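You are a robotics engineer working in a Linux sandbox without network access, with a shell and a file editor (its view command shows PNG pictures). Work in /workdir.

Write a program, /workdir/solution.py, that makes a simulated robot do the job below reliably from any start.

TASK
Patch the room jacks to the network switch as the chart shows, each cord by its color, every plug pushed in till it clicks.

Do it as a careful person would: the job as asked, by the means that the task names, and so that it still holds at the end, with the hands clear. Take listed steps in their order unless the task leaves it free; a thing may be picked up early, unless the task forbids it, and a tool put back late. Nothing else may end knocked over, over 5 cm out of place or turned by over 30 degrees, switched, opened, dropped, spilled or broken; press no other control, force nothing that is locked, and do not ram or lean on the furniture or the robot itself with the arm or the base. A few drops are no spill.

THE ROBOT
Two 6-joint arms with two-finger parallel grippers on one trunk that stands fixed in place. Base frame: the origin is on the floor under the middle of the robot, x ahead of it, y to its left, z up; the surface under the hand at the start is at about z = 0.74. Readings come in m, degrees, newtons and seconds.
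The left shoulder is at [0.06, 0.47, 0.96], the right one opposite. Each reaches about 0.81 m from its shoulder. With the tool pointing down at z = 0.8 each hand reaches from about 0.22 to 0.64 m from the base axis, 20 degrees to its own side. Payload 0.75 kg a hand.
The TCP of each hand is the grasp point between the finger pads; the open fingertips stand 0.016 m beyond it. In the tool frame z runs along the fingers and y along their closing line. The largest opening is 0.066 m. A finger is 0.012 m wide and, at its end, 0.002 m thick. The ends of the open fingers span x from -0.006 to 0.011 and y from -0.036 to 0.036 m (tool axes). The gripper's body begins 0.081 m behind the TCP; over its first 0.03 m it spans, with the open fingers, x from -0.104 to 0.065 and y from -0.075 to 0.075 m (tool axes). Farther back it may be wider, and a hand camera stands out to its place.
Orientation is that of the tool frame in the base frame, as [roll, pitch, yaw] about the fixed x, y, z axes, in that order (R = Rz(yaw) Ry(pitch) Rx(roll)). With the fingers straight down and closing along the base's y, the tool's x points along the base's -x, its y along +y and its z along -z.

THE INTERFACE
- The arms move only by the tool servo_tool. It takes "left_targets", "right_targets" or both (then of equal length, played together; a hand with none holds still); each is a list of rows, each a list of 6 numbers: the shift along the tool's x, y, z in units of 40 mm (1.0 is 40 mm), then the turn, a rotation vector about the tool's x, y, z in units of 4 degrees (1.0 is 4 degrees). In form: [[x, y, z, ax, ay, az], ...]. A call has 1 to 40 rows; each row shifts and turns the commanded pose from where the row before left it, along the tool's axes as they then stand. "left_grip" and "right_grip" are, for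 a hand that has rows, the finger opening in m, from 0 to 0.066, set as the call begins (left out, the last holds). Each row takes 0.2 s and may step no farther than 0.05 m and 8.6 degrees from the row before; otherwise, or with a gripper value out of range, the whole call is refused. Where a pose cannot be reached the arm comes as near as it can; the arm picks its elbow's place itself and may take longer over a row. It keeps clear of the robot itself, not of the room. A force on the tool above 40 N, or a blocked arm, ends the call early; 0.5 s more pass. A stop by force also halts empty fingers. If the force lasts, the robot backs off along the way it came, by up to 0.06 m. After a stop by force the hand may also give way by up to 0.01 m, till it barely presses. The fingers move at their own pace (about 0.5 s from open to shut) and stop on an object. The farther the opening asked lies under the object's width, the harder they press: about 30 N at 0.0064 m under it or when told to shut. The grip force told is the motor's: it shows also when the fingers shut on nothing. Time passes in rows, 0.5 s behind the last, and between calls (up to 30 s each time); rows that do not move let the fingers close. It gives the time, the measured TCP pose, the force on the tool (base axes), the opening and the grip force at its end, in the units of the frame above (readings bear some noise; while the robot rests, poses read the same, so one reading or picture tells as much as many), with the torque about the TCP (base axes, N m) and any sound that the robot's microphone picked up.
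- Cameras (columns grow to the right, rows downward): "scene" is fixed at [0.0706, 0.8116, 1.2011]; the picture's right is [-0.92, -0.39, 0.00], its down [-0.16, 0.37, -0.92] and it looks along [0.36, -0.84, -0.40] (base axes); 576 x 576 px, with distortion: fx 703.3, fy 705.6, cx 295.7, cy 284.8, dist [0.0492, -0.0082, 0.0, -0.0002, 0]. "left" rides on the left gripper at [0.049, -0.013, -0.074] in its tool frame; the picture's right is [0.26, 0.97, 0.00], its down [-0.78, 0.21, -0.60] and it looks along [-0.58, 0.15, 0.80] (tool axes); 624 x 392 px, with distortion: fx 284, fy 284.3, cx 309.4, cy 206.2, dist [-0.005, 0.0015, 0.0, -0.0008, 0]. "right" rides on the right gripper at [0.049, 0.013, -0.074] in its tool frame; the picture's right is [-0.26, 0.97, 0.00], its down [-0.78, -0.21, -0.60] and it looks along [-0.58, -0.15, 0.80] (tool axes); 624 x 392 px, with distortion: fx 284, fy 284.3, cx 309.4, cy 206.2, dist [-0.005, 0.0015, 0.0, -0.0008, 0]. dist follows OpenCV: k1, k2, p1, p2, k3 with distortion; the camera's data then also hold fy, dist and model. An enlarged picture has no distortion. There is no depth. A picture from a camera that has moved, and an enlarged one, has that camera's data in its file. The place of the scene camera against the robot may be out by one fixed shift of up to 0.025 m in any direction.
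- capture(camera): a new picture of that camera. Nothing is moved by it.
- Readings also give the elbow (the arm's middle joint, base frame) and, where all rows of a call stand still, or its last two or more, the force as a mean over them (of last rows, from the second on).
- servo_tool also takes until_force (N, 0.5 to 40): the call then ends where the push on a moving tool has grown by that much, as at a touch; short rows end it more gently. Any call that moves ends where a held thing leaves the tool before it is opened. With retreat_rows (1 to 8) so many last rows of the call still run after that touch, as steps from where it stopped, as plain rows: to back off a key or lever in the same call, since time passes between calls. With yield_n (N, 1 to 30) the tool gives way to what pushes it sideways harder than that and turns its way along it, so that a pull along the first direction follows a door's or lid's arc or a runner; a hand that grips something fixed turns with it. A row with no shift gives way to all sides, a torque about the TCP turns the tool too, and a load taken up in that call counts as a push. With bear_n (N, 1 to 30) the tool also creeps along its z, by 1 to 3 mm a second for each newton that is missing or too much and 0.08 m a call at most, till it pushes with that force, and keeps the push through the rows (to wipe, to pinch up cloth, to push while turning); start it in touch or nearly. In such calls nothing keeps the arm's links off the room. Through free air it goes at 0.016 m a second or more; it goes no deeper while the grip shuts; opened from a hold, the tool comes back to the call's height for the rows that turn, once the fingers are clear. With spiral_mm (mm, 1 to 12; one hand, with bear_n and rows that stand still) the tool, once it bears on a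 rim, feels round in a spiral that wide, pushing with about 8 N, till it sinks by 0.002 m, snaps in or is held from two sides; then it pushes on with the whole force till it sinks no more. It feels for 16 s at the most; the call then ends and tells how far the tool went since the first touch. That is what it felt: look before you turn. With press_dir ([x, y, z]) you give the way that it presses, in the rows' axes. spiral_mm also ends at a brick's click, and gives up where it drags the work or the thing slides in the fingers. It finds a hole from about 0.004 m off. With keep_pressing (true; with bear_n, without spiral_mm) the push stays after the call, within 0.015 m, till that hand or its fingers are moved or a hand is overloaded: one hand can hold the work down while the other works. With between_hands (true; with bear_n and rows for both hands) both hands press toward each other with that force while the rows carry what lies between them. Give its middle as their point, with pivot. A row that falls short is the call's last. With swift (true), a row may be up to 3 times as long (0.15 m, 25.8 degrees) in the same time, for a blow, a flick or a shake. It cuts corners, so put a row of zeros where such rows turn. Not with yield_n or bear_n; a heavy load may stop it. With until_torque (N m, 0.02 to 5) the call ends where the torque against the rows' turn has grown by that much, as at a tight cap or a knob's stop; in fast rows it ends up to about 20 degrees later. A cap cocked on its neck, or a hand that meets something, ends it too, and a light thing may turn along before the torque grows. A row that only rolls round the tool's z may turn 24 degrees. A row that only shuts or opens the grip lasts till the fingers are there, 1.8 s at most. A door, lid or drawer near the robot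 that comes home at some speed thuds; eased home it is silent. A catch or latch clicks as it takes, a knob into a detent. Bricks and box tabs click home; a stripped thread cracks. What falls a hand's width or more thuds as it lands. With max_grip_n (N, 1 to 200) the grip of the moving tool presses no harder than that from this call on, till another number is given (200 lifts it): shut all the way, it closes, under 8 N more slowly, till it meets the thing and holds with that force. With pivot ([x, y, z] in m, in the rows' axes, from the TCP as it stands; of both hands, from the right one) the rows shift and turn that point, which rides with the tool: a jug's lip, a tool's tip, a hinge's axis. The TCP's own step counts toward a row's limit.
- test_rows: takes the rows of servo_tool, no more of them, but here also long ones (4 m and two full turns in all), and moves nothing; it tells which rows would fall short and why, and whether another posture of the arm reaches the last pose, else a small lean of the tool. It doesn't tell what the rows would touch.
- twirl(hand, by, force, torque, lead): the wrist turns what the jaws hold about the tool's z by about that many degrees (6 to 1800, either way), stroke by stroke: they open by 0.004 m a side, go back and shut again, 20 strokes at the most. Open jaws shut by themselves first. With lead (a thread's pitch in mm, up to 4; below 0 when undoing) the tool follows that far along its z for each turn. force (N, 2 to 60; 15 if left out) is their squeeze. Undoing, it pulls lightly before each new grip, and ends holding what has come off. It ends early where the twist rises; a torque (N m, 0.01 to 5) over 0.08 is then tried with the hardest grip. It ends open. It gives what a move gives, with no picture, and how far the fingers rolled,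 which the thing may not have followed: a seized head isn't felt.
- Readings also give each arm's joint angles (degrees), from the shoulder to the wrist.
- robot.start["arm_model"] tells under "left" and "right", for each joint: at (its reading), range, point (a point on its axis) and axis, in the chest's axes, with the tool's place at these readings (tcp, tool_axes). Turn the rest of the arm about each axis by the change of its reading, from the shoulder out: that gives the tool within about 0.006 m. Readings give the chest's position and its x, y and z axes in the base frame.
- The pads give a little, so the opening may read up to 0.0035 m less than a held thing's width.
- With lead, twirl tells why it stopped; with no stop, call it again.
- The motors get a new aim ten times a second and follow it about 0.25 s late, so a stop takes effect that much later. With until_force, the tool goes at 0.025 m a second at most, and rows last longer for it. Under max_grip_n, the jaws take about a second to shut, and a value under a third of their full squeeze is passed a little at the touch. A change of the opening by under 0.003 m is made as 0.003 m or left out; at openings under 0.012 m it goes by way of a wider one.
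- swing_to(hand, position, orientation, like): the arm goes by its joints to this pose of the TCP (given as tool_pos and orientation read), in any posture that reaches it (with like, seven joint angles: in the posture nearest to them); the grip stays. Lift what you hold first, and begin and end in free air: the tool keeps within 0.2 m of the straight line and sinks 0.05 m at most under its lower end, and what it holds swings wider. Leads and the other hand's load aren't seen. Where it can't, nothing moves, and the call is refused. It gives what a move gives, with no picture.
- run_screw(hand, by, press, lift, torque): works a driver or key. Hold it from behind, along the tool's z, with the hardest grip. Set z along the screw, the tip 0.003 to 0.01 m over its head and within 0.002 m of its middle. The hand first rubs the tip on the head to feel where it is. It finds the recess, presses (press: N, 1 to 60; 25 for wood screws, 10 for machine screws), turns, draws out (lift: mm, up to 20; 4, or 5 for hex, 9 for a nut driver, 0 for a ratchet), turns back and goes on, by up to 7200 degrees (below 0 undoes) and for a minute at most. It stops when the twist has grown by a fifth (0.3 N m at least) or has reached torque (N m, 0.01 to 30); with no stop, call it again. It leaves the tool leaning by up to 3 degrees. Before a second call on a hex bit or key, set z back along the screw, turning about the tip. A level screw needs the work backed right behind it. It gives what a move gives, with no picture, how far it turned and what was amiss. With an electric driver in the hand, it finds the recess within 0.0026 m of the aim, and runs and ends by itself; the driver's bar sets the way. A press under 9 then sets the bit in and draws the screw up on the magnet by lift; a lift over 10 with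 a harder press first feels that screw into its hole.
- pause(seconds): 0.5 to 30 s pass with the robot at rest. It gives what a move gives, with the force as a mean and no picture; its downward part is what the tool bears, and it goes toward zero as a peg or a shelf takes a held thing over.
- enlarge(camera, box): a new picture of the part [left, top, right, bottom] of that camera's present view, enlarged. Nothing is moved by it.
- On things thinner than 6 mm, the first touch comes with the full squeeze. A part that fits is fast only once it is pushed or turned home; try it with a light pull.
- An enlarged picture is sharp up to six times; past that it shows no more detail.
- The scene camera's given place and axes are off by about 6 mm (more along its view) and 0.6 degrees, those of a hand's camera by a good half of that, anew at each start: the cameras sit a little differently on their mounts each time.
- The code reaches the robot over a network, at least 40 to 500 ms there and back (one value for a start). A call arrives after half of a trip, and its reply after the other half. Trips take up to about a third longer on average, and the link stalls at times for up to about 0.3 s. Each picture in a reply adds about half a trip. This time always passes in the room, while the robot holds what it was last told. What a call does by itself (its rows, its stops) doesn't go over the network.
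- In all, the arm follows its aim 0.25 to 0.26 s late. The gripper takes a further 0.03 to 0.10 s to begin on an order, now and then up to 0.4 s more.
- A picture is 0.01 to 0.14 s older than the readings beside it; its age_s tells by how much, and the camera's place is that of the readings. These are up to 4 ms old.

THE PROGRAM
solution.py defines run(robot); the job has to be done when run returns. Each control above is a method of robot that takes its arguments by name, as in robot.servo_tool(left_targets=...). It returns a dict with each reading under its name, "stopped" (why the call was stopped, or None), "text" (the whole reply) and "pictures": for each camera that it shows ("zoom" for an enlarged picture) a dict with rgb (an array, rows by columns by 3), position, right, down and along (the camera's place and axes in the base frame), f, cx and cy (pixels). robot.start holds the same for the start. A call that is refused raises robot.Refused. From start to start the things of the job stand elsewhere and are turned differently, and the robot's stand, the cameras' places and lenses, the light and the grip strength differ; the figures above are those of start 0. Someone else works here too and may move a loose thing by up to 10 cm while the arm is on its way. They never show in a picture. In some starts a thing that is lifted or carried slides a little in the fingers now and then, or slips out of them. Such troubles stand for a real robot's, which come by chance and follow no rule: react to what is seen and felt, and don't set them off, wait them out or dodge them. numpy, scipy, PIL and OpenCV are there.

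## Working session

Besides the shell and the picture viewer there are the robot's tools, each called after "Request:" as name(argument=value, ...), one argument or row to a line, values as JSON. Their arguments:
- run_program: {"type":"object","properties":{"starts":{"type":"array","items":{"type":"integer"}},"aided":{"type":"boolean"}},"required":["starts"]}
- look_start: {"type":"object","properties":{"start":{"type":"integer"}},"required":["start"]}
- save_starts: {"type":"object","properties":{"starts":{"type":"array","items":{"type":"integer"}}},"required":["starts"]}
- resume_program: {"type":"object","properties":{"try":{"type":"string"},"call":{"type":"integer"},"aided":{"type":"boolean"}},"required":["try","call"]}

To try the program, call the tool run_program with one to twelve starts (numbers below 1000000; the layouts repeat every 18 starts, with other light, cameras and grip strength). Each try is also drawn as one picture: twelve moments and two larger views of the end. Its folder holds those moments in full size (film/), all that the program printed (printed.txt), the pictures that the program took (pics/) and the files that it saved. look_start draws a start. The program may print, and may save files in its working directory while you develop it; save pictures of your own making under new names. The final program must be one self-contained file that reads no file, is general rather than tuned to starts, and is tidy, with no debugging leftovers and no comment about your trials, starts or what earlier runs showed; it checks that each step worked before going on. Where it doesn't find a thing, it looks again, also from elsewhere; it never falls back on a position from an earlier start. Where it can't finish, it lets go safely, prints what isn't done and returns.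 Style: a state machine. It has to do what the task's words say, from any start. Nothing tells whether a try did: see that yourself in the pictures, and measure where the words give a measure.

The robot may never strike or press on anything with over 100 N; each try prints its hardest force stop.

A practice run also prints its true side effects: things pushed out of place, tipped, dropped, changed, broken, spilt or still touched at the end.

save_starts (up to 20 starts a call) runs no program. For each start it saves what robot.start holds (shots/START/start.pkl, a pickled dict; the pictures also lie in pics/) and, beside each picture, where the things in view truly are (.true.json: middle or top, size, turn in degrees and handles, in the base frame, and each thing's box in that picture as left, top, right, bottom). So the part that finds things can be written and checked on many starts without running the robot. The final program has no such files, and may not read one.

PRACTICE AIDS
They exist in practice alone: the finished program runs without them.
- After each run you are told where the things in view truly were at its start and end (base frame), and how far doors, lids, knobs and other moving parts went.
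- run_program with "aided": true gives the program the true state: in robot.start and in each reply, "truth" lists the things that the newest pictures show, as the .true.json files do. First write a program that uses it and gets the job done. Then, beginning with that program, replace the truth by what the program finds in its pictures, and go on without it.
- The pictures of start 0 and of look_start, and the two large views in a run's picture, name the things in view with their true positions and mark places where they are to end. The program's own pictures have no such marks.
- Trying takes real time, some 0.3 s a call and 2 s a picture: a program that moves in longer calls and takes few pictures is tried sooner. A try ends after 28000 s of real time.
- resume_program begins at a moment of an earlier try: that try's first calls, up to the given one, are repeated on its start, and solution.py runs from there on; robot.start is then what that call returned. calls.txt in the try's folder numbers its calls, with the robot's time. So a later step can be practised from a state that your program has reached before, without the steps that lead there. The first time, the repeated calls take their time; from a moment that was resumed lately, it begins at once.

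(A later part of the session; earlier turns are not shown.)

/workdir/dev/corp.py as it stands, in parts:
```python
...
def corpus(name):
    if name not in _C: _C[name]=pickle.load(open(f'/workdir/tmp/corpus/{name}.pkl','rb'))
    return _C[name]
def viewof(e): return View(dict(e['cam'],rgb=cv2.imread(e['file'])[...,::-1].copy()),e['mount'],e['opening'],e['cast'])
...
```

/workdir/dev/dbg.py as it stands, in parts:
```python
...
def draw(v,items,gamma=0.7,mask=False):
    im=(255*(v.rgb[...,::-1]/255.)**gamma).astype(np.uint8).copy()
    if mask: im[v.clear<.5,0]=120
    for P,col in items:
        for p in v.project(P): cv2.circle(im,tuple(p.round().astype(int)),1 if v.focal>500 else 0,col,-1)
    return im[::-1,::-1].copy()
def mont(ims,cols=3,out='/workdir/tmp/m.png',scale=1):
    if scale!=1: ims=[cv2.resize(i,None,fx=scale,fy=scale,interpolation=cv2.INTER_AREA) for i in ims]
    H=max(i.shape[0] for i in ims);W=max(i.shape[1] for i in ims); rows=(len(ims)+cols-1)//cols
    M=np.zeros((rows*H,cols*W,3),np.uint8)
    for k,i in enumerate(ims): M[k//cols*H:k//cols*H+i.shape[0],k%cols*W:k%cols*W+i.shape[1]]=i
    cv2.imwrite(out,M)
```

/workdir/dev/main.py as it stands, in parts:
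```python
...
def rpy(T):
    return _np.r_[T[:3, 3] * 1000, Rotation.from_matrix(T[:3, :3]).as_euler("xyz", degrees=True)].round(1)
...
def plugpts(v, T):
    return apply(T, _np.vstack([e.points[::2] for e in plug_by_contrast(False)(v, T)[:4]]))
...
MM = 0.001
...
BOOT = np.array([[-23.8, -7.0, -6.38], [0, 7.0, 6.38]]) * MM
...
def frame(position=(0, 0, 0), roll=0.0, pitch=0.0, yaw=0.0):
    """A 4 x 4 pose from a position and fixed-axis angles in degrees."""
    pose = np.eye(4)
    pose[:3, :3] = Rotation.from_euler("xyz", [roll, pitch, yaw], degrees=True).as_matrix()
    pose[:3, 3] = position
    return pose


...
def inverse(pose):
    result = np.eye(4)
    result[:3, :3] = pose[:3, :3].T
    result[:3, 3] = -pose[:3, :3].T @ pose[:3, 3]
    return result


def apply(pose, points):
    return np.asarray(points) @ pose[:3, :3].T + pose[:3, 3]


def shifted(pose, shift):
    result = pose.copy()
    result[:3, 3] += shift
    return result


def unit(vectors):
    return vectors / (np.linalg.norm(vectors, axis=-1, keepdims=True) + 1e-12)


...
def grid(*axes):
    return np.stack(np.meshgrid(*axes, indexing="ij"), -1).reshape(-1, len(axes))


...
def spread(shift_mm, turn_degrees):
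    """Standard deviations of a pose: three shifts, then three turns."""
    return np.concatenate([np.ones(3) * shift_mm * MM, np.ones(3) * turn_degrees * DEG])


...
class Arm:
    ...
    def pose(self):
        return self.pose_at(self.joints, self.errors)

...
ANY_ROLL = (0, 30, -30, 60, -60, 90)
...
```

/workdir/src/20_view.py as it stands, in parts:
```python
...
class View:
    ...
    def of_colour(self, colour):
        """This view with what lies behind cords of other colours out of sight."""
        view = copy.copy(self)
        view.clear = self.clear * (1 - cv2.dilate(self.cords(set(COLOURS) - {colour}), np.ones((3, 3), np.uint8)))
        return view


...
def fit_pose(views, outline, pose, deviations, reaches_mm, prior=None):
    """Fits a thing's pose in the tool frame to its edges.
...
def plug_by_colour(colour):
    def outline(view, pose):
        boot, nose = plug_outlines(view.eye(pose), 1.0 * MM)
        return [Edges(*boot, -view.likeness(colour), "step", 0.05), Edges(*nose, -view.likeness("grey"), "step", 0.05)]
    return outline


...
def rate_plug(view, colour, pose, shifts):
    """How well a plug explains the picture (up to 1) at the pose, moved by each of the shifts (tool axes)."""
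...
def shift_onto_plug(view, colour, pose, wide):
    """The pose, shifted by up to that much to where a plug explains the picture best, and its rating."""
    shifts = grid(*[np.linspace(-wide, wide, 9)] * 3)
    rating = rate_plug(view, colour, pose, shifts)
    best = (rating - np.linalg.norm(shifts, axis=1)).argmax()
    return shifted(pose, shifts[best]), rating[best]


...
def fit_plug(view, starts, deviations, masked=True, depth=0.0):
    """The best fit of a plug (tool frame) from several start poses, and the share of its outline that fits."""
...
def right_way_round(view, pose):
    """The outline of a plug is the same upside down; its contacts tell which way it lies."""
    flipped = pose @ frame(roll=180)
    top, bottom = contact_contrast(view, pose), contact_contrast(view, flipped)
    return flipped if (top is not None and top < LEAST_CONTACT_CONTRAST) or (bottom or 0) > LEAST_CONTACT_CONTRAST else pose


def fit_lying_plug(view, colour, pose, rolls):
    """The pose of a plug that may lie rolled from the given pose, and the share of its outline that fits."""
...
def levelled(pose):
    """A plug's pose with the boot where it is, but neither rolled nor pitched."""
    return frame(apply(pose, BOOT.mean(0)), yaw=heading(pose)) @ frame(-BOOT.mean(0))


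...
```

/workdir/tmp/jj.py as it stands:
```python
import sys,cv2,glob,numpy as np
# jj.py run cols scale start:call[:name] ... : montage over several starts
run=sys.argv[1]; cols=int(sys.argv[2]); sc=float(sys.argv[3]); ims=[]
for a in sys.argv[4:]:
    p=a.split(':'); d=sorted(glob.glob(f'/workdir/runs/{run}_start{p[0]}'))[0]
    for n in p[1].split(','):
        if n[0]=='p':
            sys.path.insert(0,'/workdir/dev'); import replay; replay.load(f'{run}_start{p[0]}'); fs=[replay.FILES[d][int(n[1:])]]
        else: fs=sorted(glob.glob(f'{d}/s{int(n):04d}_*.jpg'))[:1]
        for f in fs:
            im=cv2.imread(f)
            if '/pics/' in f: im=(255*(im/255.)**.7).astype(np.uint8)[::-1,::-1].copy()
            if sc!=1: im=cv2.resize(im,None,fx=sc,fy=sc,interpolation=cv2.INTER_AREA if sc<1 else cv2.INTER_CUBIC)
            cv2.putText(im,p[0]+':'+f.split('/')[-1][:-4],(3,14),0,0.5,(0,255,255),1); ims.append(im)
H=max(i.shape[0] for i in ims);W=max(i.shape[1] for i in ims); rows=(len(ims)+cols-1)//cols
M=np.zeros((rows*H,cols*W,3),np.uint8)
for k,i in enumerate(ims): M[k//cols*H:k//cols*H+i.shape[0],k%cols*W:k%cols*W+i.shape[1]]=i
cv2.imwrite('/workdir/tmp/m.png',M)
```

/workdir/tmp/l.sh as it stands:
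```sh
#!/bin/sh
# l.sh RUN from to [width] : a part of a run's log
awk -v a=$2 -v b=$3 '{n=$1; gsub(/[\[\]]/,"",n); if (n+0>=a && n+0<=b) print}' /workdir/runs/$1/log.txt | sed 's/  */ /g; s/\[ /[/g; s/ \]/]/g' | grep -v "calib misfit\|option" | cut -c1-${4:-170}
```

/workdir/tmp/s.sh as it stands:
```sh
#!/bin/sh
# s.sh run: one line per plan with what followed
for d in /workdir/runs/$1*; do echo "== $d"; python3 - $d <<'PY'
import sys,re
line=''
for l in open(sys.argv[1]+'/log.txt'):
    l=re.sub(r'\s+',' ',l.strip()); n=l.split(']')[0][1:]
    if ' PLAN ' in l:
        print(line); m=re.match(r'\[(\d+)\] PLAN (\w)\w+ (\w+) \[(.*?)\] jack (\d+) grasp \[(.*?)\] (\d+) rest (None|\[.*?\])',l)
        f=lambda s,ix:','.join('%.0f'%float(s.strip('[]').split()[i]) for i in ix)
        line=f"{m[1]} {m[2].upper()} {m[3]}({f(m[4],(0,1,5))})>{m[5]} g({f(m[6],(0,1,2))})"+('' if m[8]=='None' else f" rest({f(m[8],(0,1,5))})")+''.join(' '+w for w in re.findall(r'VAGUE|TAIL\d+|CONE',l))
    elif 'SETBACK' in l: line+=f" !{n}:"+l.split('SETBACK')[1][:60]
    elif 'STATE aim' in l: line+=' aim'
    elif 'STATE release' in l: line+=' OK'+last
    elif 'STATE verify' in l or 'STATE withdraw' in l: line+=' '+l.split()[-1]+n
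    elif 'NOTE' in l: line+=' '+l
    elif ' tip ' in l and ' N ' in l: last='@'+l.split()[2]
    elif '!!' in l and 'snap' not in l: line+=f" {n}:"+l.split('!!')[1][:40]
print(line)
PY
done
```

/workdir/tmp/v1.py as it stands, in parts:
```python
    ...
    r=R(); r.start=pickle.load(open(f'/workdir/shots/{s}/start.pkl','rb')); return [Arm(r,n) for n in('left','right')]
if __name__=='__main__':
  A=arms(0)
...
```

View /workdir/tmp/m.png

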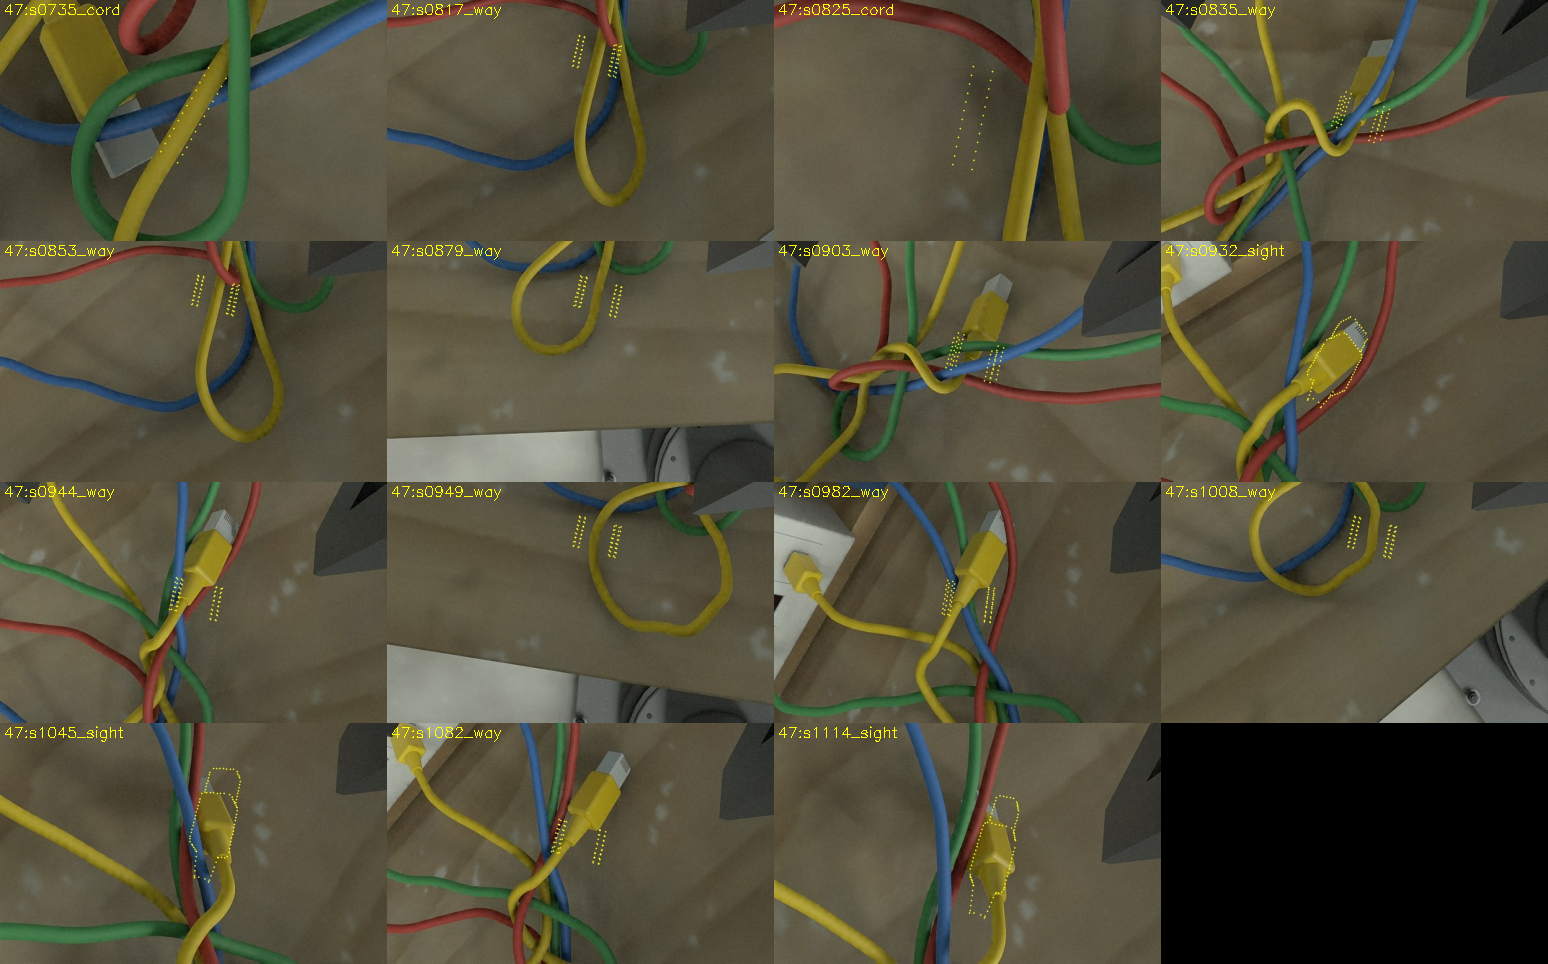

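```bash
cd /workdir; tmp/s.sh 030 | awk '/start46/,/start47/' | cut -c1-200;  tmp/s.sh 030 | awk '/start48/,/zzz/' | cut -c1-200; tmp/l.sh 030_start46 205 227 | grep -v travel; grep seated runs/030_start4*/log.txt | sed 's/  */ /g' | cut -c1-120
```

```text
== /workdir/runs/030_start46

53 L green(-20,13,76)>7 g(-32,0,180) rest(-115,-20,76) CONE
78 L green(-73,-14,75)>7 g(-0,-25,0) aim OK@16
114 L green(-105,19,90)>3 g(-0,-25,0) aim OK@16
149 L red(-25,109,-85)>1 g(32,0,0) rest(-115,140,-85) CONE
174 L red(-72,119,-85)>1 g(8,-25,0) aim OK@12
209 L red(-112,48,-91)>8 g(-0,-38,0) !226: find_jack the hand has no room at the jack
244 L red(-109,-67,-71)>8 g(-0,-25,0) !258: carry the hand has no room at the jack
274 L red(-111,-114,-78)>8 g(-0,-25,0) aim !293: aim the hand has no room at the jack
311 L red(-130,-116,-81)>8 g(-0,-38,0) !331: find_jack another cord is caught in the fingers
349 L red(-125,-97,-74)>8 g(-0,-18,0) aim OK@16
384 L yellow(-140,55,-71)>5 g(-0,-38,0) aim OK@16
424 L blue(-163,-35,73)>6 g(-0,-25,0) aim OK@12
461 L yellow(-192,-72,-86)>10 g(-0,-38,0) aim OK@12
495 L blue(-226,22,101)>0 g(8,-18,0) aim OK@12 verify522 withdraw527
== /workdir/runs/030_start47
== /workdir/runs/030_start48

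54 L green(-23,-26,84)>7 g(-24,0,180) rest(-100,-60,84) CONE
79 L green(-70,-49,85)>7 g(-8,-25,0) aim OK@16
115 L red(-28,54,-100)>1 g(-3,-25,-7) rest(-130,120,-100) TAIL168 126: ['stopped in row 3 (left hand): the for !126: take the fingers came down on something
136 L yellow(-127,14,-103)>5 g(-0,-25,0) aim OK@16
173 L blue(-147,-131,96)>6 g(-0,-18,0) aim OK@16
217 L red(-28,54,-100)>1 g(32,0,0) rest(-85,100,-75) CONE
255 L red(-71,74,-99)>1 g(8,-18,0) aim OK@16
301 L red(-75,32,-72)>8 g(-0,-32,0) aim OK@12
346 L green(-138,6,108)>3 g(8,-25,0)
350 L green(-138,6,108)>3 g(22,-18,-0)
353 L green(-138,6,108)>3 g(-0,0,0) rest(-115,140,83) CONE
385 L green(-114,138,76)>3 g(-0,0,0) rest(-130,160,76) CONE
418 L green(-127,152,77)>3 g(-0,-32,0) aim OK@12
461 L yellow(-159,-94,-74)>10 g(-8,-18,0) aim OK@12
503 R blue(-241,-104,144)>0 g(-2,-25,-4) rest(-145,-40,94) VAGUE TAIL48 514: ["right hand out of reach, approached a
527 L blue(-156,29,82)>0 g(-0,-18,0)
531 L blue(-156,29,82)>0 g(8,-38,0) !545: carry the hand has no room at the jack
558 L blue(-141,95,75)>0 g(-0,-18,0) aim OK@16 verify586 withdraw593
== /workdir/runs/030_start49

43 L red(-43,84,-106)>1 g(22,-18,-0)
47 R green(-73,-116,123)>7 g(-16,-18,0) aim OK@12
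83 L green(-28,-44,10)>3 g(-22,-25,-0) aim OK@12
122 L yellow(-100,-23,-95)>5 g(-0,-38,0) aim OK@16
159 R yellow(-115,-83,-59)>10 g(-0,-25,0) aim OK@12
194 L red(-42,84,-106)>1 g(32,0,0) rest(-115,120,-106) CONE
219 L red(-86,98,-105)>1 g(8,-18,0) aim OK@16
256 L red(-110,37,-93)>8 g(-0,-18,0) rest(-130,-60,-93)
282 R red(-126,-57,-89)>8 g(-0,-18,0) !299: find_jack the plug sits badly in the fingers
316 R red(-129,-76,-76)>8 g(-0,-32,0) aim OK@16
351 R blue(-176,-41,90)>6 g(-0,-25,0)
354 R blue(-176,-41,90)>6 g(-0,-38,0) !366: take the fingers don't hold the plug
376 R blue(-162,-9,86)>6 g(-0,-18,0) aim OK@16
412 R blue(-259,13,111)>0 g(13,-18,0) rest(-175,80,86)
437 L blue(-172,82,84)>0 g(-0,-18,0) aim OK@16 verify466 withdraw478
[205] plug red [-111.5 47.7 -42.9 5.8 10.1 -90.9] 0.85 0.83
[207] panel left 0.87 287
[209] panel left 0.86 397
[209] STATE choose
[209] PLAN left red [-111.5 47.5 -43.6 0. 0. -91.] jack 8 grasp [-0. -38. 0.] 22 rest None -1.3 
[209] STATE peek
[211] sight plug [-1.4 -0.9 1.2 -6.2 12.5 -0.6] 0.84 0.99 0.1559277423788218
[212] way in [0.0, 0.0, 0.0, 0.0, 0.0, 0.0, 0.0, 0.0, 0.0, 0.0, 0.0] 0 False
[212] STATE take
[214] sight plug [0.8 -0.3 -1.3 1. -0.3 0.2] 0.88 0.99 0.17982355498711147
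[216] sight plug [-0.6 -0. 0.3 -0.3 -0.4 -0.2] 0.85 0.98 None
[218] sight plug [-0.2 0.6 -2.2 -3.2 1.2 -0.] 0.56 0.38 None
[219] landed [2.3 -0.6 0.9] [5.2 -2.2 -0.3]
[220] pressed [-0.1 -0.2 -1.8] [2.85 0.02 6.49]
[221] closed 0.0129 [0.5 0.1 -1.9] [0.43 -0.55 6.5]
[221] STATE lift
[222] STATE carry
[223] held [-0.3 0.8 -0.5 0.9 11.1 1.5] 0.84 None
[225] STATE find_jack
[226] held [-0.5 0.7 -0.2 1.1 9.5 1.3] 0.81 None
[226] SETBACK find_jack the hand has no room at the jack
[226] STATE recover
[226] STATE lay_back
runs/030_start46/log.txt:[525] seated 3 green [ 1.8 -0.1 0. 0.2 -1.5 0.9] 0.84 1.0
runs/030_start46/log.txt:[525] seated 1 red [ 1.1 -0.1 0. 0.4 -1.3 1.9] 0.9 1.0
runs/030_start46/log.txt:[525] seated 5 yellow [ 1.6 0.1 0. -0.7 -0.8 -0.2] 0.99 1.0
runs/030_start46/log.txt:[525] seated 0 blue [ 0.6 0.4 0. 0.4 -0.5 -1.8] 0.97 1.0
runs/030_start46/log.txt:[527] seated 7 green [ 1.4 0.2 0. 0.5 0.9 -1.8] 0.96 1.0
runs/030_start46/log.txt:[527] seated 8 red [ 1.7 0.4 -0. 0.1 -0.6 -0.4] 0.92 1.0
runs/030_start46/log.txt:[527] seated 6 blue [ 1.2 0.1 0. -0.3 1.8 -0.9] 0.94 1.0
runs/030_start46/log.txt:[527] seated 10 yellow [ 0.1 0.1 0. 0.1 1.1 -0.7] 0.84 1.0
runs/030_start48/log.txt:[589] seated 5 yellow [ 1.2 0.1 0. -1.1 -1.4 0.5] 0.99 1.0
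runs/030_start48/log.txt:[589] seated 1 red [ 1.6 -0. 0. 0.7 -2.1 1.4] 0.92 1.0
runs/030_start48/log.txt:[589] seated 3 green [ 2. -0.1 0. -0.3 -3.7 1.1] 0.94 1.0
runs/030_start48/log.txt:[589] seated 0 blue [ 1.8 0.3 0. 0.6 -0.4 -1.3] 0.96 1.0
runs/030_start48/log.txt:[591] seated 7 green [-0.7 -0.4 -0. 0.2 0.3 -1.9] 0.39 1.0
runs/030_start48/log.txt:[591] seated 6 blue [ 2.6 0.5 0.1 -1.1 -0.6 -2.2] 0.86 1.0
runs/030_start48/log.txt:[591] seated 8 red [ 1.6 -0.6 0. -0. -0.1 -2.5] 0.45 1.0
runs/030_start48/log.txt:[591] seated 10 yellow [ 1.3 0.1 0. 0.8 -0.7 -0.4] 0.74 1.0
runs/030_start48/log.txt:[593] seated 7 green [ 1.3 0.3 0. 0.2 0.7 -1. ] 0.65 1.0
runs/030_start48/log.txt:[593] seated 6 blue [ 2.2 0.2 0.1 -1.6 -3.5 -1.4] 0.86 1.0
runs/030_start48/log.txt:[593] seated 8 red [ 1.3 0.3 0. 0.3 0.5 -1.4] 0.69 1.0
runs/030_start48/log.txt:[593] seated 10 yellow [1.3 0.2 0. 0.4 1.3 0.1] 0.53 1.0
runs/030_start49/log.txt:[469] seated 3 green [ 1.5 -0.1 0. -0.9 -1.1 2.3] 0.92 1.0
runs/030_start49/log.txt:[469] seated 5 yellow [ 1.5 0.1 0. -0.9 -1. 0.6] 0.98 1.0
runs/030_start49/log.txt:[469] seated 1 red [ 1.6 -0. 0. 0.7 -2.6 1.1] 0.95 1.0
runs/030_start49/log.txt:[469] seated 0 blue [ 1.8 0.3 0. 0.9 -0.7 -0.9] 0.92 1.0
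runs/030_start49/log.txt:[471] seated 7 green [ 1.1 -0.3 0. -0.6 -0.9 2.3] 0.85 1.0
runs/030_start49/log.txt:[471] seated 10 yellow [ 0.4 0.3 0. 0.2 -0.2 0.5] 0.44 0.0
runs/030_start49/log.txt:[471] seated 8 red [ 1.4 -0.3 0. 0.5 1.1 -1.5] 0.73 1.0
runs/030_start49/log.txt:[471] seated 6 blue [ 2.3 -0.4 0.1 1.7 -1. 0.3] 0.8 1.0
runs/030_start49/log.txt:[473] seated 7 green [ 1.3 -0.3 0. -0.7 -2.2 1.4] 0.39 1.0
runs/030_start49/log.txt:[473] seated 10 yellow [0. 0. 0. 0. 0. 0.] 0.0 0.0
runs/030_start49/log.txt:[473] seated 8 red [ 1.6 0.1 0. -0.2 0.4 0.9] 0.5 1.0
runs/030_start49/log.txt:[473] seated 6 blue [ 1.5 0.2 0. -1.3 -1.6 2.4] 0.57 1.0
runs/030_start49/log.txt:[475] seated 7 green [ 1.7 -0.7 0. -0.9 -2.8 0.7] 0.44 1.0
runs/030_start49/log.txt:[475] seated 10 yellow [ 1.5 0.3 0. 0. -0. -0.1] 0.06 0.0
runs/030_start49/log.txt:[475] seated 8 red [ 1.9 -0.2 0. 0.7 -0.3 1. ] 0.59 1.0
runs/030_start49/log.txt:[475] seated 6 blue [ 2.9 -0.6 0.1 2. -1.2 1.3] 0.6 1.0
runs/030_start49/log.txt:[478] seated 7 green [ 0.7 -0.2 -0. -0.2 -1. 1.2] 0.95 1.0
runs/030_start49/log.txt:[478] seated 10 yellow [ 0.5 -0. 0. 0.4 -1.1 -2.3] 0.81 1.0
runs/030_start49/log.txt:[478] seated 8 red [ 1.5 0.3 0. 0.3 -0.3 -1. ] 0.73 1.0
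runs/030_start49/log.txt:[478] seated 6 blue [ 1.7 0.2 0. -0.3 -0.5 -0.5] 0.98 1.0
```

```bash
cd /workdir; cat tmp/corpus.py dev/corp.py dev/replay.py tmp/ed.py; ls tmp/corpus; cat tmp/y5.py
```

```text
# corpus.py RUN_startS : replays a run with its own solution.py and keeps the state at every picture
import sys,pickle,glob,os,cv2,numpy as np,importlib.util
d=glob.glob('/workdir/runs/'+sys.argv[1])[0]; L=[e for e in pickle.load(open(d+'/log.pkl','rb')) if e[1]!='keep']
spec=importlib.util.spec_from_file_location('old',d+'/solution.py'); M=importlib.util.module_from_spec(spec); sys.modules['old']=M; spec.loader.exec_module(M)
fs=sorted(glob.glob(d+'/pics/*.png'),key=lambda f:int(os.path.basename(f).split('_')[0])); fs=[f for f in fs if not os.path.basename(f).startswith('000')]
F={e[0]:f for e,f in zip([e for e in L if e[1] in('capture','enlarge')],fs)}
out={}
class Done(BaseException): pass
class R:
    class Refused(Exception): pass
    def __init__(s):
        s.n=0; s.start=dict(L[0][3]); s.start['pictures']={c:dict(L[0][3]['pictures'][c],rgb=cv2.imread(f'{d}/pics/000_{c}.png')[...,::-1].copy()) for c in('left','right')}
    def __getattr__(s,name):
        def call(**k):
            s.n+=1
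            if s.n>=len(L): raise Done
            n,nm,kk,r=L[s.n]
            if nm!=name: print('diverged',n,nm,name); raise Done
            r=dict(r)
            if n in F:
                r['pictures']={c:dict(p,rgb=cv2.imread(F[n])[...,::-1].copy()) for c,p in r['pictures'].items()}
                j=job; a=j.arm; fr=sys._getframe(); names=[]
                while fr: names.append(fr.f_code.co_name); fr=fr.f_back
                p=j.plan
                out[n]=dict(file=F[n],cam={k:v for k,v in list(r['pictures'].values())[0].items() if k!='rgb'},names=names[1:5],arm=a.name,tool=a.pose,mount=a.mount,opening=a.opening,cast=a.cast,errors=a.errors,joints=a.joints,
                    panel=j.calibration and j.panel,filled=j.table and dict(j.table.filled),plugs=j.table and [tuple(q) for q in j.table.plugs],seen=j.seen,held=j.held,jack=j.jack,
                    plan=p and dict(plug=tuple(p.plug),jack=p.jack,grasp=tuple(p.grasp),resting=p.resting))
            else: r['pictures']={}
            return r
        return call
job=M.Job(R())
try: job.run()
except Done: pass
pickle.dump(out,open('/workdir/tmp/corpus/'+sys.argv[1]+'.pkl','wb')); print(sys.argv[1],len(out),job.robot.n,len(L))
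import sys; sys.path.insert(0,'/workdir/dev')
from dbg import *
import glob,os
_C={}
def corpus(name):
    if name not in _C: _C[name]=pickle.load(open(f'/workdir/tmp/corpus/{name}.pkl','rb'))
    return _C[name]
def viewof(e): return View(dict(e['cam'],rgb=cv2.imread(e['file'])[...,::-1].copy()),e['mount'],e['opening'],e['cast'])
def surveys(C):
    "groups of scan calls, and the first entry after each"
    groups=[];cur=[];ks=sorted(C)
    for i,n in enumerate(ks):
        e=C[n]
        if 'survey' in e['names'][:2] and e['names'][0]=='look':
            if cur and len(e['plugs'])==0 and len(C[cur[-1]]['plugs'])>0: groups.append((cur,None)); cur=[]
            cur.append(n)
        elif 'survey' not in e['names'] and 'spot_plugs' not in e['names'] and 'loose_plugs' not in e['names'] and cur: groups.append((cur,n)); cur=[]
    if cur: groups.append((cur,None))
    return groups
def topimage(top,items=(),sc=1.0):
    pal=np.array([[255,80,0],[0,0,255],[0,200,0],[0,220,255]],np.float32)
    im=np.clip(top.colours@pal+(top.steepness>0)[...,None]*60*(1-top.colours.sum(2,keepdims=True)),0,255).astype(np.uint8)
    im=cv2.resize(im,None,fx=sc,fy=sc)
    for P,col,r in items:
        for p in apply(inverse(top.origin),P)[...,1::-1].reshape(-1,2)/top.CELL*sc: cv2.circle(im,tuple(p.round().astype(int)),r,col,-1 if r<2 else 1)
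    return im[::-1,::-1].copy()
import sys; sys.path.insert(0,'/workdir/dev')
from dbg import *
import main, glob, json, os
FILES={}
def load(run):
    d=sorted(glob.glob(f'/workdir/runs/{run}*'))[0]; L=pickle.load(open(d+'/log.pkl','rb'))
    fs=sorted(glob.glob(d+'/pics/*.png'),key=lambda f:int(os.path.basename(f).split('_')[0])); fs=[f for f in fs if not os.path.basename(f).startswith('000')]
    es=[e for e in L if e[1] in('capture','enlarge')]
    assert len(fs)==len(es),(len(fs),len(es))
    FILES[d]={e[0]:f for e,f in zip(es,fs)}
    return d,L
def pic(d,e,cam=None):
    n,_,_,r=e; cam=cam or list(r['pictures'])[0]; p=dict(r['pictures'][cam]); p['rgb']=cv2.imread(FILES[d][n] if n else f'{d}/pics/000_{cam}.png')[...,::-1].copy(); return p
def call(L,n): return next(e for e in L if e[0]==n and e[1]!='keep')
class Fake:
    def __init__(s,d,L):
        s.start=dict(L[0][3]); s.start['pictures']={c:pic(d,L[0],c) for c in ('left','right')}
class Ed:
    def __init__(s,name): s.p='/workdir/src/'+{'g':'10_geometry','v':'20_view','a':'30_arm','p':'40_plan','j':'50_job'}[name]+'.py'; s.s=open(s.p).read()
    def rep(s,a,b,all=False):
        assert a in s.s,a
        assert all or s.s.count(a)==1,('many',a)
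        s.s=s.s.replace(a,b); return s
    def between(s,a,b,new):
        i=s.s.index(a); j=s.s.index(b,i); s.s=s.s[:i]+new+s.s[j:]; return s
    def save(s): open(s.p,'w').write(s.s)
027_start34.pkl
027_start35.pkl
027_start36.pkl
027_start37.pkl
027_start38.pkl
027_start39.pkl
027_start40.pkl
027_start41.pkl
027_start42.pkl
027_start43.pkl
027_start44.pkl
027_start45.pkl
import sys; sys.path.insert(0,'/workdir/tmp'); sys.path.insert(0,'/workdir/dev')
from corp import *
from v1 import arms,CH,R
A=arms(0); ims=[]
for a in sys.argv[1:]:
    s,n=a.split(':'); C=corpus(f'027_start{s}'); n=int(n)
    g,after=min(surveys(C),key=lambda g:min(abs(k-n) for k in g[0])); g=[k for k in g if k>=n-2][:3] or g[:3]
    e=C[g[-1]]; c=R(); c.panel=P=e['panel']; t=Table(A,c); t.top=top=TopView(P); t.filled=e['filled']
    for k in g: top.add(viewof(C[k]),C[k]['tool'])
    t.plugs=[Plug(*p) for p in (C[after]['plugs'] if after else e['plugs'])]; t0=time.time()
    t.plugs+=[p for col in CH for p in t.inferred(col)]
    p=t.next_plan(CH); items=[(apply(q.pose,corners(BOOT)),(255,255,255) if q.sure else (255,0,255),1) for q in t.plugs]
    if p:
        gg=Rotation.from_matrix((inverse(p.grasp.spot)@p.grasp.tool@FINGERS_DOWN)[:3,:3]).as_euler('XYZ',degrees=True).round()
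        print(a,p.arm.name,p.plug.colour,p.plug.sure,rpy(inverse(P)@p.plug.pose)[[0,1,5]].round(),p.jack,gg,round(p.grasp.widths[0]*1e3),'spot',rpy(p.grasp.spot)[[0,1,5]].round(),'rest',None if p.resting is None else rpy(inverse(P)@p.resting)[[0,1,5]].round(),f'{time.time()-t0:.0f}s')
        items.append((apply(p.plug.pose@p.grasp.tool,[[5*MM,s*p.grasp.opening/2,.016] for s in(1,-1)]),(255,255,0),3))
        if p.resting is not None: items+=[(apply(p.resting,np.vstack([corners(BOOT),NOSE.mean(0)])),(255,255,0),1),((p.resting@p.grasp.spot)[None,:3,3],(255,255,0),4)]
    else: print(a,'none',f'{time.time()-t0:.0f}s')
    im=topimage(top,items,1.5)[:300,270:-270].copy(); cv2.putText(im,f'{s}:{g}',(3,14),0,0.45,(255,255,255),1); ims.append(im)
mont(ims,4)
```

```bash
cd /workdir; cat dev/dbg.py; (python3 tmp/corpus.py 030_start47 > tmp/c47.log 2>&1 &) ; for s in 46 48 49; do python3 tmp/corpus.py 030_start$s; done; cat tmp/c47.log
```

```text
import sys; sys.path.insert(0,'/workdir/dev')
from main import *; import pickle,time
np.set_printoptions(precision=2,suppress=True,linewidth=170)
def vec(T): return to_vector(T)/spread(1,1)
def rpy(T): return np.r_[T[:3,3]*1000,Rotation.from_matrix(T[:3,:3]).as_euler('xyz',degrees=True)]
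def toolof(r,h): return frame(r[h+'_tool_pos'],*r[h+'_orientation'])
def draw(v,items,gamma=0.7,mask=False):
    im=(255*(v.rgb[...,::-1]/255.)**gamma).astype(np.uint8).copy()
    if mask: im[v.clear<.5,0]=120
    for P,col in items:
        for p in v.project(P): cv2.circle(im,tuple(p.round().astype(int)),1 if v.focal>500 else 0,col,-1)
    return im[::-1,::-1].copy()
def mont(ims,cols=3,out='/workdir/tmp/m.png',scale=1):
    if scale!=1: ims=[cv2.resize(i,None,fx=scale,fy=scale,interpolation=cv2.INTER_AREA) for i in ims]
    H=max(i.shape[0] for i in ims);W=max(i.shape[1] for i in ims); rows=(len(ims)+cols-1)//cols
    M=np.zeros((rows*H,cols*W,3),np.uint8)
    for k,i in enumerate(ims): M[k//cols*H:k//cols*H+i.shape[0],k%cols*W:k%cols*W+i.shape[1]]=i
    cv2.imwrite(out,M)
All plugs are in.
030_start46 218 528 529
All plugs are in.
030_start48 248 594 595
All plugs are in.
030_start49 196 479 480
```

```bash
cd /workdir; sleep 60; cat tmp/c47.log; cat > tmp/z1.py <<'E'
import sys; sys.path.insert(0,'/workdir/dev')
from corp import *
def turned(pose,*a): return pose@frame(BOOT.mean(0),*a)@frame(-BOOT.mean(0))
def judge(v,c,p): return rate_plug(v,c,p,np.zeros((1,3)))[0]
def tilted(view,colour,level,wide):
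    sight=unit(apply(level,BOOT.mean(0))-view.mount[:3,3]); across=unit(np.cross(sight,view.mount[:3,0]))
    steps=np.arange(-wide,wide+.1*MM,2*MM)
    shifts=grid(steps,steps,np.array([-45,-30,-15,0,15])*MM)@np.array([across,np.cross(sight,across),sight])
    c=[]
    for a in grid((0,30,60),(-25,0,20,40,60),(-24,-12,0,12,24)):
        p=turned(level,*a); r=rate_plug(view,colour,p,shifts); c.append((r.max(),a,shifted(p,shifts[r.argmax()])))
    c.sort(key=lambda e:-e[0]); out=[]
    for r,a,p in c[:6]:
        dev=spread(6,(12,10,10))
        rough,_,_=fit_pose([view],plug_by_colour(colour),p,dev,(3,2,1))
        for q in (rough,rough@frame(roll=90)):
            f,s=fit_plug(view,[q,q@frame((2*MM,0,0)),q@frame((-2*MM,0,0))],dev)
            out.append((s+judge(view,colour,f),s,f,a))
    return max(out,key=lambda e:e[0])
if __name__=='__main__':
    C=corpus(sys.argv[1]); ims=[]
    for n in map(int,sys.argv[2].split(',')):
        e=C[n]; col=e['plan']['plug'][0]; v=viewof(e).of_colour(col); T=e['tool']
        exp=inverse(T)@e['seen']
        t0=time.time(); p,s=fit_lying_plug(v,col,shift_onto_plug(v,col,exp,12*MM)[0],ANY_ROLL); t1=time.time()
        tot,s2,f,a=tilted(v,col,inverse(T)@levelled(T@p),10*MM); t2=time.time()
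        f=right_way_round(v,f)
        print(n,col,'flat',rpy(T@p)[2:].round(),round(s,2),round(judge(v,col,p),2),'tilt',rpy(T@f)[2:].round(),round(s2,2),round(tot-s2,2),a,f'{t1-t0:.1f} {t2-t1:.1f}')
        im=draw(v,[(plugpts(v,p),(255,0,255)),(plugpts(v,f),(255,255,0))]); cv2.putText(im,str(n),(3,14),0,.5,(255,255,255),1); ims.append(im)
    mont(ims,4,scale=.62)
E
python3 tmp/z1.py 030_start47 428,834,837,849,902,932,943,946,981,1005,1045,1081,1107,1109,1114,458
```

```text
Not done: yellow in jack 11 from the left
030_start47 542 1137 1138
428 yellow flat [ 750.    0.    1. -135.] 0.41 0.43 tilt [ 755.  131.   37. -126.] 0.9 0.53 [60 40 12] 0.8 1.5
834 yellow flat [756. 167.  11.  -2.] 0.7 0.82 tilt [753. 161.  20.   1.] 0.88 0.84 [ 0 40  0] 0.8 1.5
837 yellow flat [755.  72.  26.   3.] 0.81 0.83 tilt [750. 162.  20.   1.] 0.89 0.83 [ 0 40  0] 0.6 1.3
849 yellow flat [754.  74.  26.   4.] 0.88 0.84 tilt [750. 162.  21.   1.] 0.92 0.82 [60 20  0] 0.6 1.4
902 yellow flat [751. 138.  21.  31.] 0.94 0.99 tilt [751. 138.  21.  31.] 0.94 0.99 [ 30   0 -12] 0.1 1.5
932 yellow flat [745.  75.  14. -30.] 0.44 0.67 tilt [757.  60.  29. -35.] 0.96 0.98 [ 60  20 -12] 0.9 1.4
943 yellow flat [755.  72.  21. -32.] 0.51 0.96 tilt [758.  62.  28. -34.] 0.89 0.99 [60 20  0] 0.9 1.3
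946 yellow flat [740.  68.  21. -33.] 0.47 1.0 tilt [759.  61.  29. -34.] 0.89 1.0 [60 40 12] 0.9 1.5
981 yellow flat [761.  80.  25. -59.] 0.85 1.0 tilt [763.  79.  26. -59.] 0.91 1.0 [  0  20 -12] 0.6 1.2
1005 yellow flat [ 763. -102.   25.  -59.] 0.97 1.0 tilt [763.  78.  25. -59.] 0.99 1.0 [ 0 20  0] 0.5 1.4
1045 yellow flat [738. -32.  -6. -66.] 0.41 0.42 tilt [755.  91.  31. -50.] 0.88 0.92 [ 0 40 12] 0.9 1.6
1081 yellow flat [750.  94.  28. -50.] 0.93 1.0 tilt [751.  94.  28. -50.] 0.92 1.0 [ 60  20 -12] 0.1 1.4
1107 yellow flat [ 743. -148.    8.  -54.] 0.69 0.92 tilt [752.  33.  32. -42.] 0.91 1.0 [60 40 24] 0.9 1.3
1109 yellow flat [745.  33.  10. -50.] 0.46 0.82 tilt [753.  33.  33. -41.] 0.87 1.0 [30 40 12] 0.9 1.3
1114 yellow flat [ 740. -118.    5.  -57.] 0.28 0.41 tilt [754.  31.  33. -42.] 0.95 0.78 [ 0 40 12] 0.8 1.3
458 green flat [748.  -6.   9.  77.] 0.88 0.99 tilt [747.  -6.   9.  77.] 0.88 0.99 [0 0 0] 0.1 1.5
```

View /workdir/tmp/m.png

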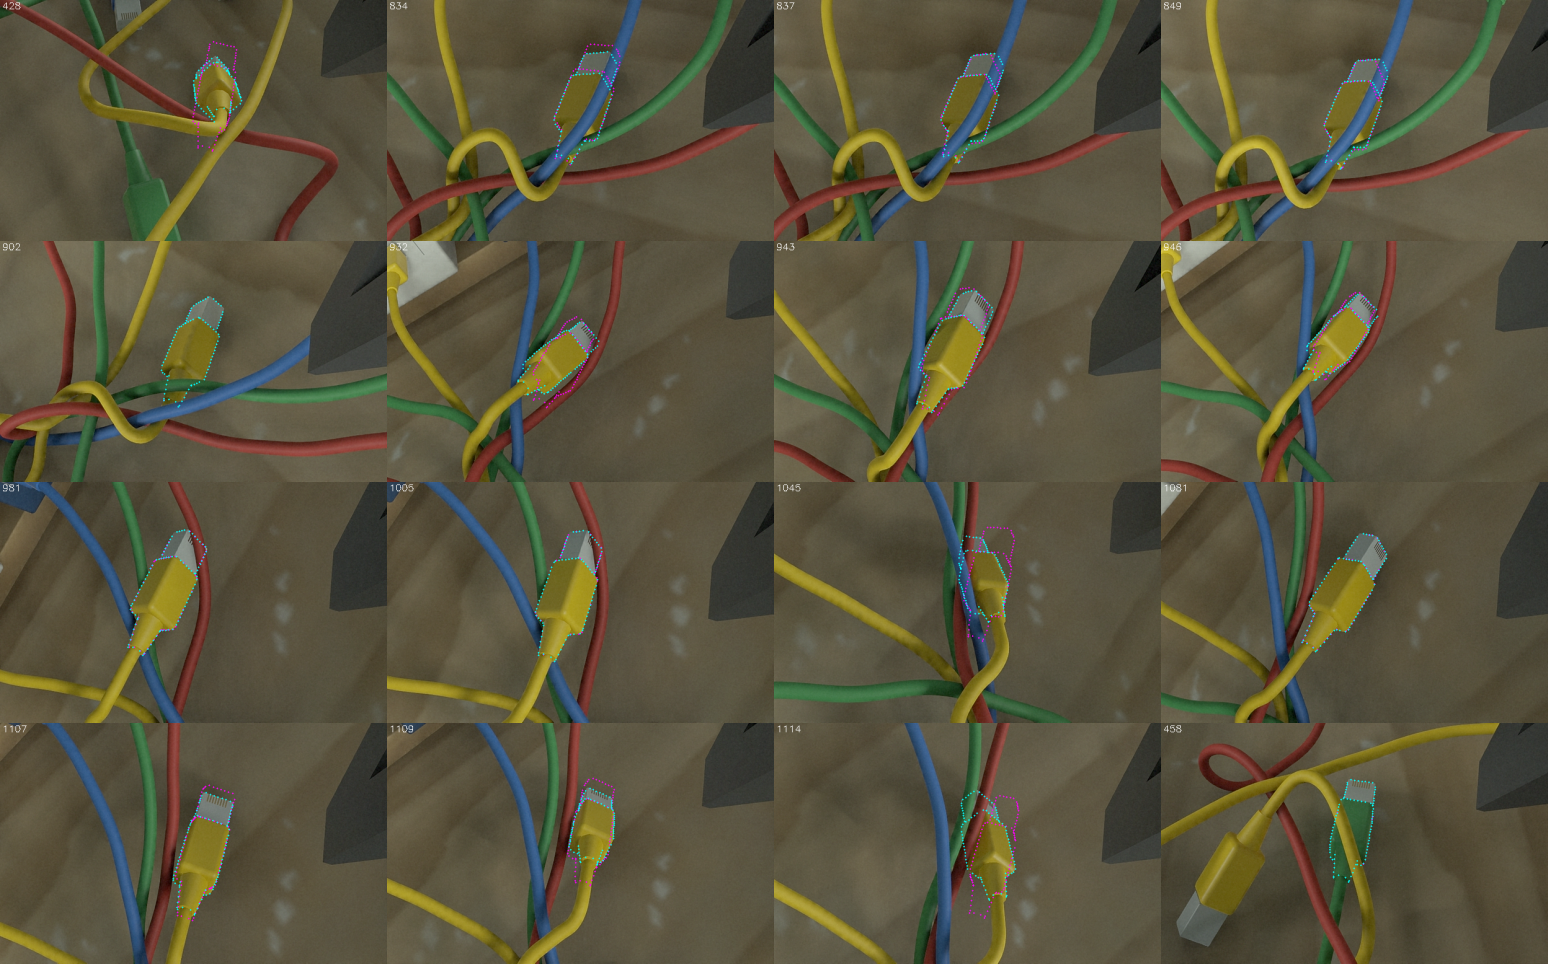

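```bash
cd /workdir; tmp/l.sh 030_start47 321 335 | cut -c1-150; tmp/l.sh 030_start48 115 127| cut -c1-150;  tmp/l.sh 030_start48 503 516| cut -c1-220; python3 tmp/jj.py 030 4 0.5 47:325,327,329,331,500,502,504,506 48:119,121,123,125 49:357,359,361,363
```

```text
[321] way in [0.77, 0.65, 0.63, 0.65, 0.76, 0.83, 0.75, 0.59, 0.38] 34 True
[321] STATE choose
[321] PLAN right green [-110. 19.3 -43.6 0. 0. 86.4] jack 3 grasp [-6. -24. -15.] 15 rest [-130. -20. -43.6 0. 0. 86.4] 8.9 TAIL132
[321] STATE peek
[322] travel left miss [0. -3.4 -0.] lag [-0.78 0.06 -0.04 -0.06 -0.03 -0.87] [-6. -1. -6.]
[323] travel right miss [-0.1 1. -1.6] lag [0.03 0.34 -0.34 0.08 0.04 -0.11] [13. 19. 1.]
[324] sight cord [0. 4.5 0. 0. 0. 0.] 1.0
[325] way in [0.0, 0.0, 0.0, 0.0, 0.0, 0.03, 0.08, 0.19, 0.29, 0.34, 0.32] 0 False
[325] STATE take
[326] travel right miss [-1.5 3. 2.9] lag [0.28 -0.02 -0.52 -0.04 0.37 0.24] [-3. -3. -2.]
[327] sight cord [-0. -2.5 0. 0. 0. 0.] 1.0
[328] travel right miss [2. -3. 1.4] lag [-0.27 -0.5 0.73 -0.09 -0.37 -0.05] [5. 7. -1.]
[329] sight cord [-0. -1. 0. 0. 0. 0.] 1.0
[330] travel right miss [-1.2 0.4 -1.2] lag [0.16 0.11 0. -0.23 -0.05 0.2] [5. 7. -1.]
[331] sight cord [0. -1.5 0. 0. 0. -6.] 1.0
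[332] travel right miss [1.1 1.1 2.8] lag [-0.03 -0.03 -0.55 -0.05 0.54 0.06] [-5. -8. 1.]
[332] landed [1.1 1.1 2.8] [-4.7 -7.5 0.8]
[333] pressed [0.8 1.3 0.5] [1.36 -0.77 14.08]
[334] closed 0.0 [-0.8 2.1 0.7] [-4.95 -9.18 13.35]
[334] SETBACK take the fingers don't hold the plug
[334] STATE recover
[115] panel left 0.88 446
[115] STATE choose
[115] PLAN left red [-27.5 54.2 -43.6 0. 0. -100.2] jack 1 grasp [-3. -25. -7.] 15 rest [-130. 120. -43.6 0. 0. -100.2] 6.8 TAIL168
[115] STATE peek
[116] travel left miss [-1. 0.6 -1.4] lag [0.17 0.05 0.24 -0.18 -0.14 -0.08] [-2. 1. -2.]
[117] sight cord [0. 1. -0. 0. 0. 0.] 1.0
[118] way in [0.0, 0.0, 0.0, 0.0, 0.02, 0.07, 0.17, 0.27, 0.28, 0.22, 0.13] 0 False
[118] STATE take
[119] travel left miss [-0.7 -0.1 0.9] lag [-0.07 -0.23 0.13 0.15 0.04 0.27] [-5. -1. -1.]
[120] sight cord [-0. -1. 0. 0. 0. 0.] 1.0
[121] travel left miss [1. 0.6 -0.8] lag [0.07 0.35 -0.44 0.21 0.32 -0.25] [0. 1. -1.]
[122] sight cord [0. -0.5 0. 0. 0. 0.] 1.0
[123] travel left miss [0.3 0.6 1.6] lag [0.15 -0.31 0.16 -0.13 -0.02 0.24] [0. 1. 2.]
[124] sight cord [0. 0. 0. 0. 0. 0.] 1.0
[125] travel left miss [2.1 3.2 7.6] lag [0.53 -1.17 -0.02 0.39 0.73 -0.08] [-9. 8. 19.]
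[125] landed [2.1 3.2 7.6] [-9.3 7.7 18.6]
[126] !! ['stopped in row 3 (left hand): the force on the tool passed its limit at 40 N (the readings are from after the stop); the commanded pose is 
[126] pressed [1.8 3.5 7.7] [-16.35 10.07 32.04]
[126] SETBACK take the fingers came down on something
[126] STATE recover
[503] panel right 0.84 137
[503] far end blue 64
[503] STATE choose
[503] PLAN right blue [-240.6 -103.9 -43.6 0. 0. 144.] jack 0 grasp [-2. -25. -4.] 15 rest [-145. -40. -43.6 0. 0. 94.] 18.1 VAGUE TAIL48
[503] STATE peek
[504] travel right miss [0.9 -0.6 -1.3] lag [-0.04 -0.02 0.28 -0.22 -0.33 0.19] [2. 6. -1.]
[505] sight cord [0. 1.5 0. 0. 0. -6.] 1.0
[506] way in [0.0, 0.0, 0.0, 0.0, 0.0, 0.02, 0.08, 0.13, 0.17, 0.22, 0.25] 0 False
[506] STATE take
[507] travel right miss [-0.1 -0.1 1.] lag [-0.08 -0. -0.17 0.15 0.41 -0.06] [2. 3. -2.]
[508] sight cord [0. -2. 0. 0. 0. -6.] 1.0
[509] travel right miss [-1.2 -1.4 -0.4] lag [0.1 -0.12 0.25 -0.22 0.1 0.25] [-3. -6. -1.]
[510] sight cord [0. -1. 0. 0. 0. 0.] 1.0
[511] travel right miss [1. -0. -0.5] lag [-0.07 0.07 -0.03 -0.05 -0.12 -0.03] [-4. -7. -1.]
[512] sight cord [0. 0. 0. 0. 0. 0.] 1.0
[513] travel right miss [1.9 1.1 4.4] lag [-0.2 -0.44 -0.01 0.24 0.05 -0.44] [0. -0. -1.]
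[513] landed [1.9 1.1 4.4] [0.1 -0.2 -0.6]
[514] !! ["right hand out of reach, approached as far as the arm can: row 1 (row 1: the arm would meet the robot's body; short by 0.011 m and 1.0 degrees)"]
[514] pressed [2.3 0.8 4.2] [-5.6 -11.1 4.4]
[515] closed 0.003 [2. 1.2 4.3] [-0.71 -2.97 4.61]
[515] STATE lift
[516] travel right miss [-0.7 -1.5 -9.4] lag [0. 1.1 -0.02 0.04 -0.28 -0.42] [-1. -2. -2.]
[516] STATE lay_down
```

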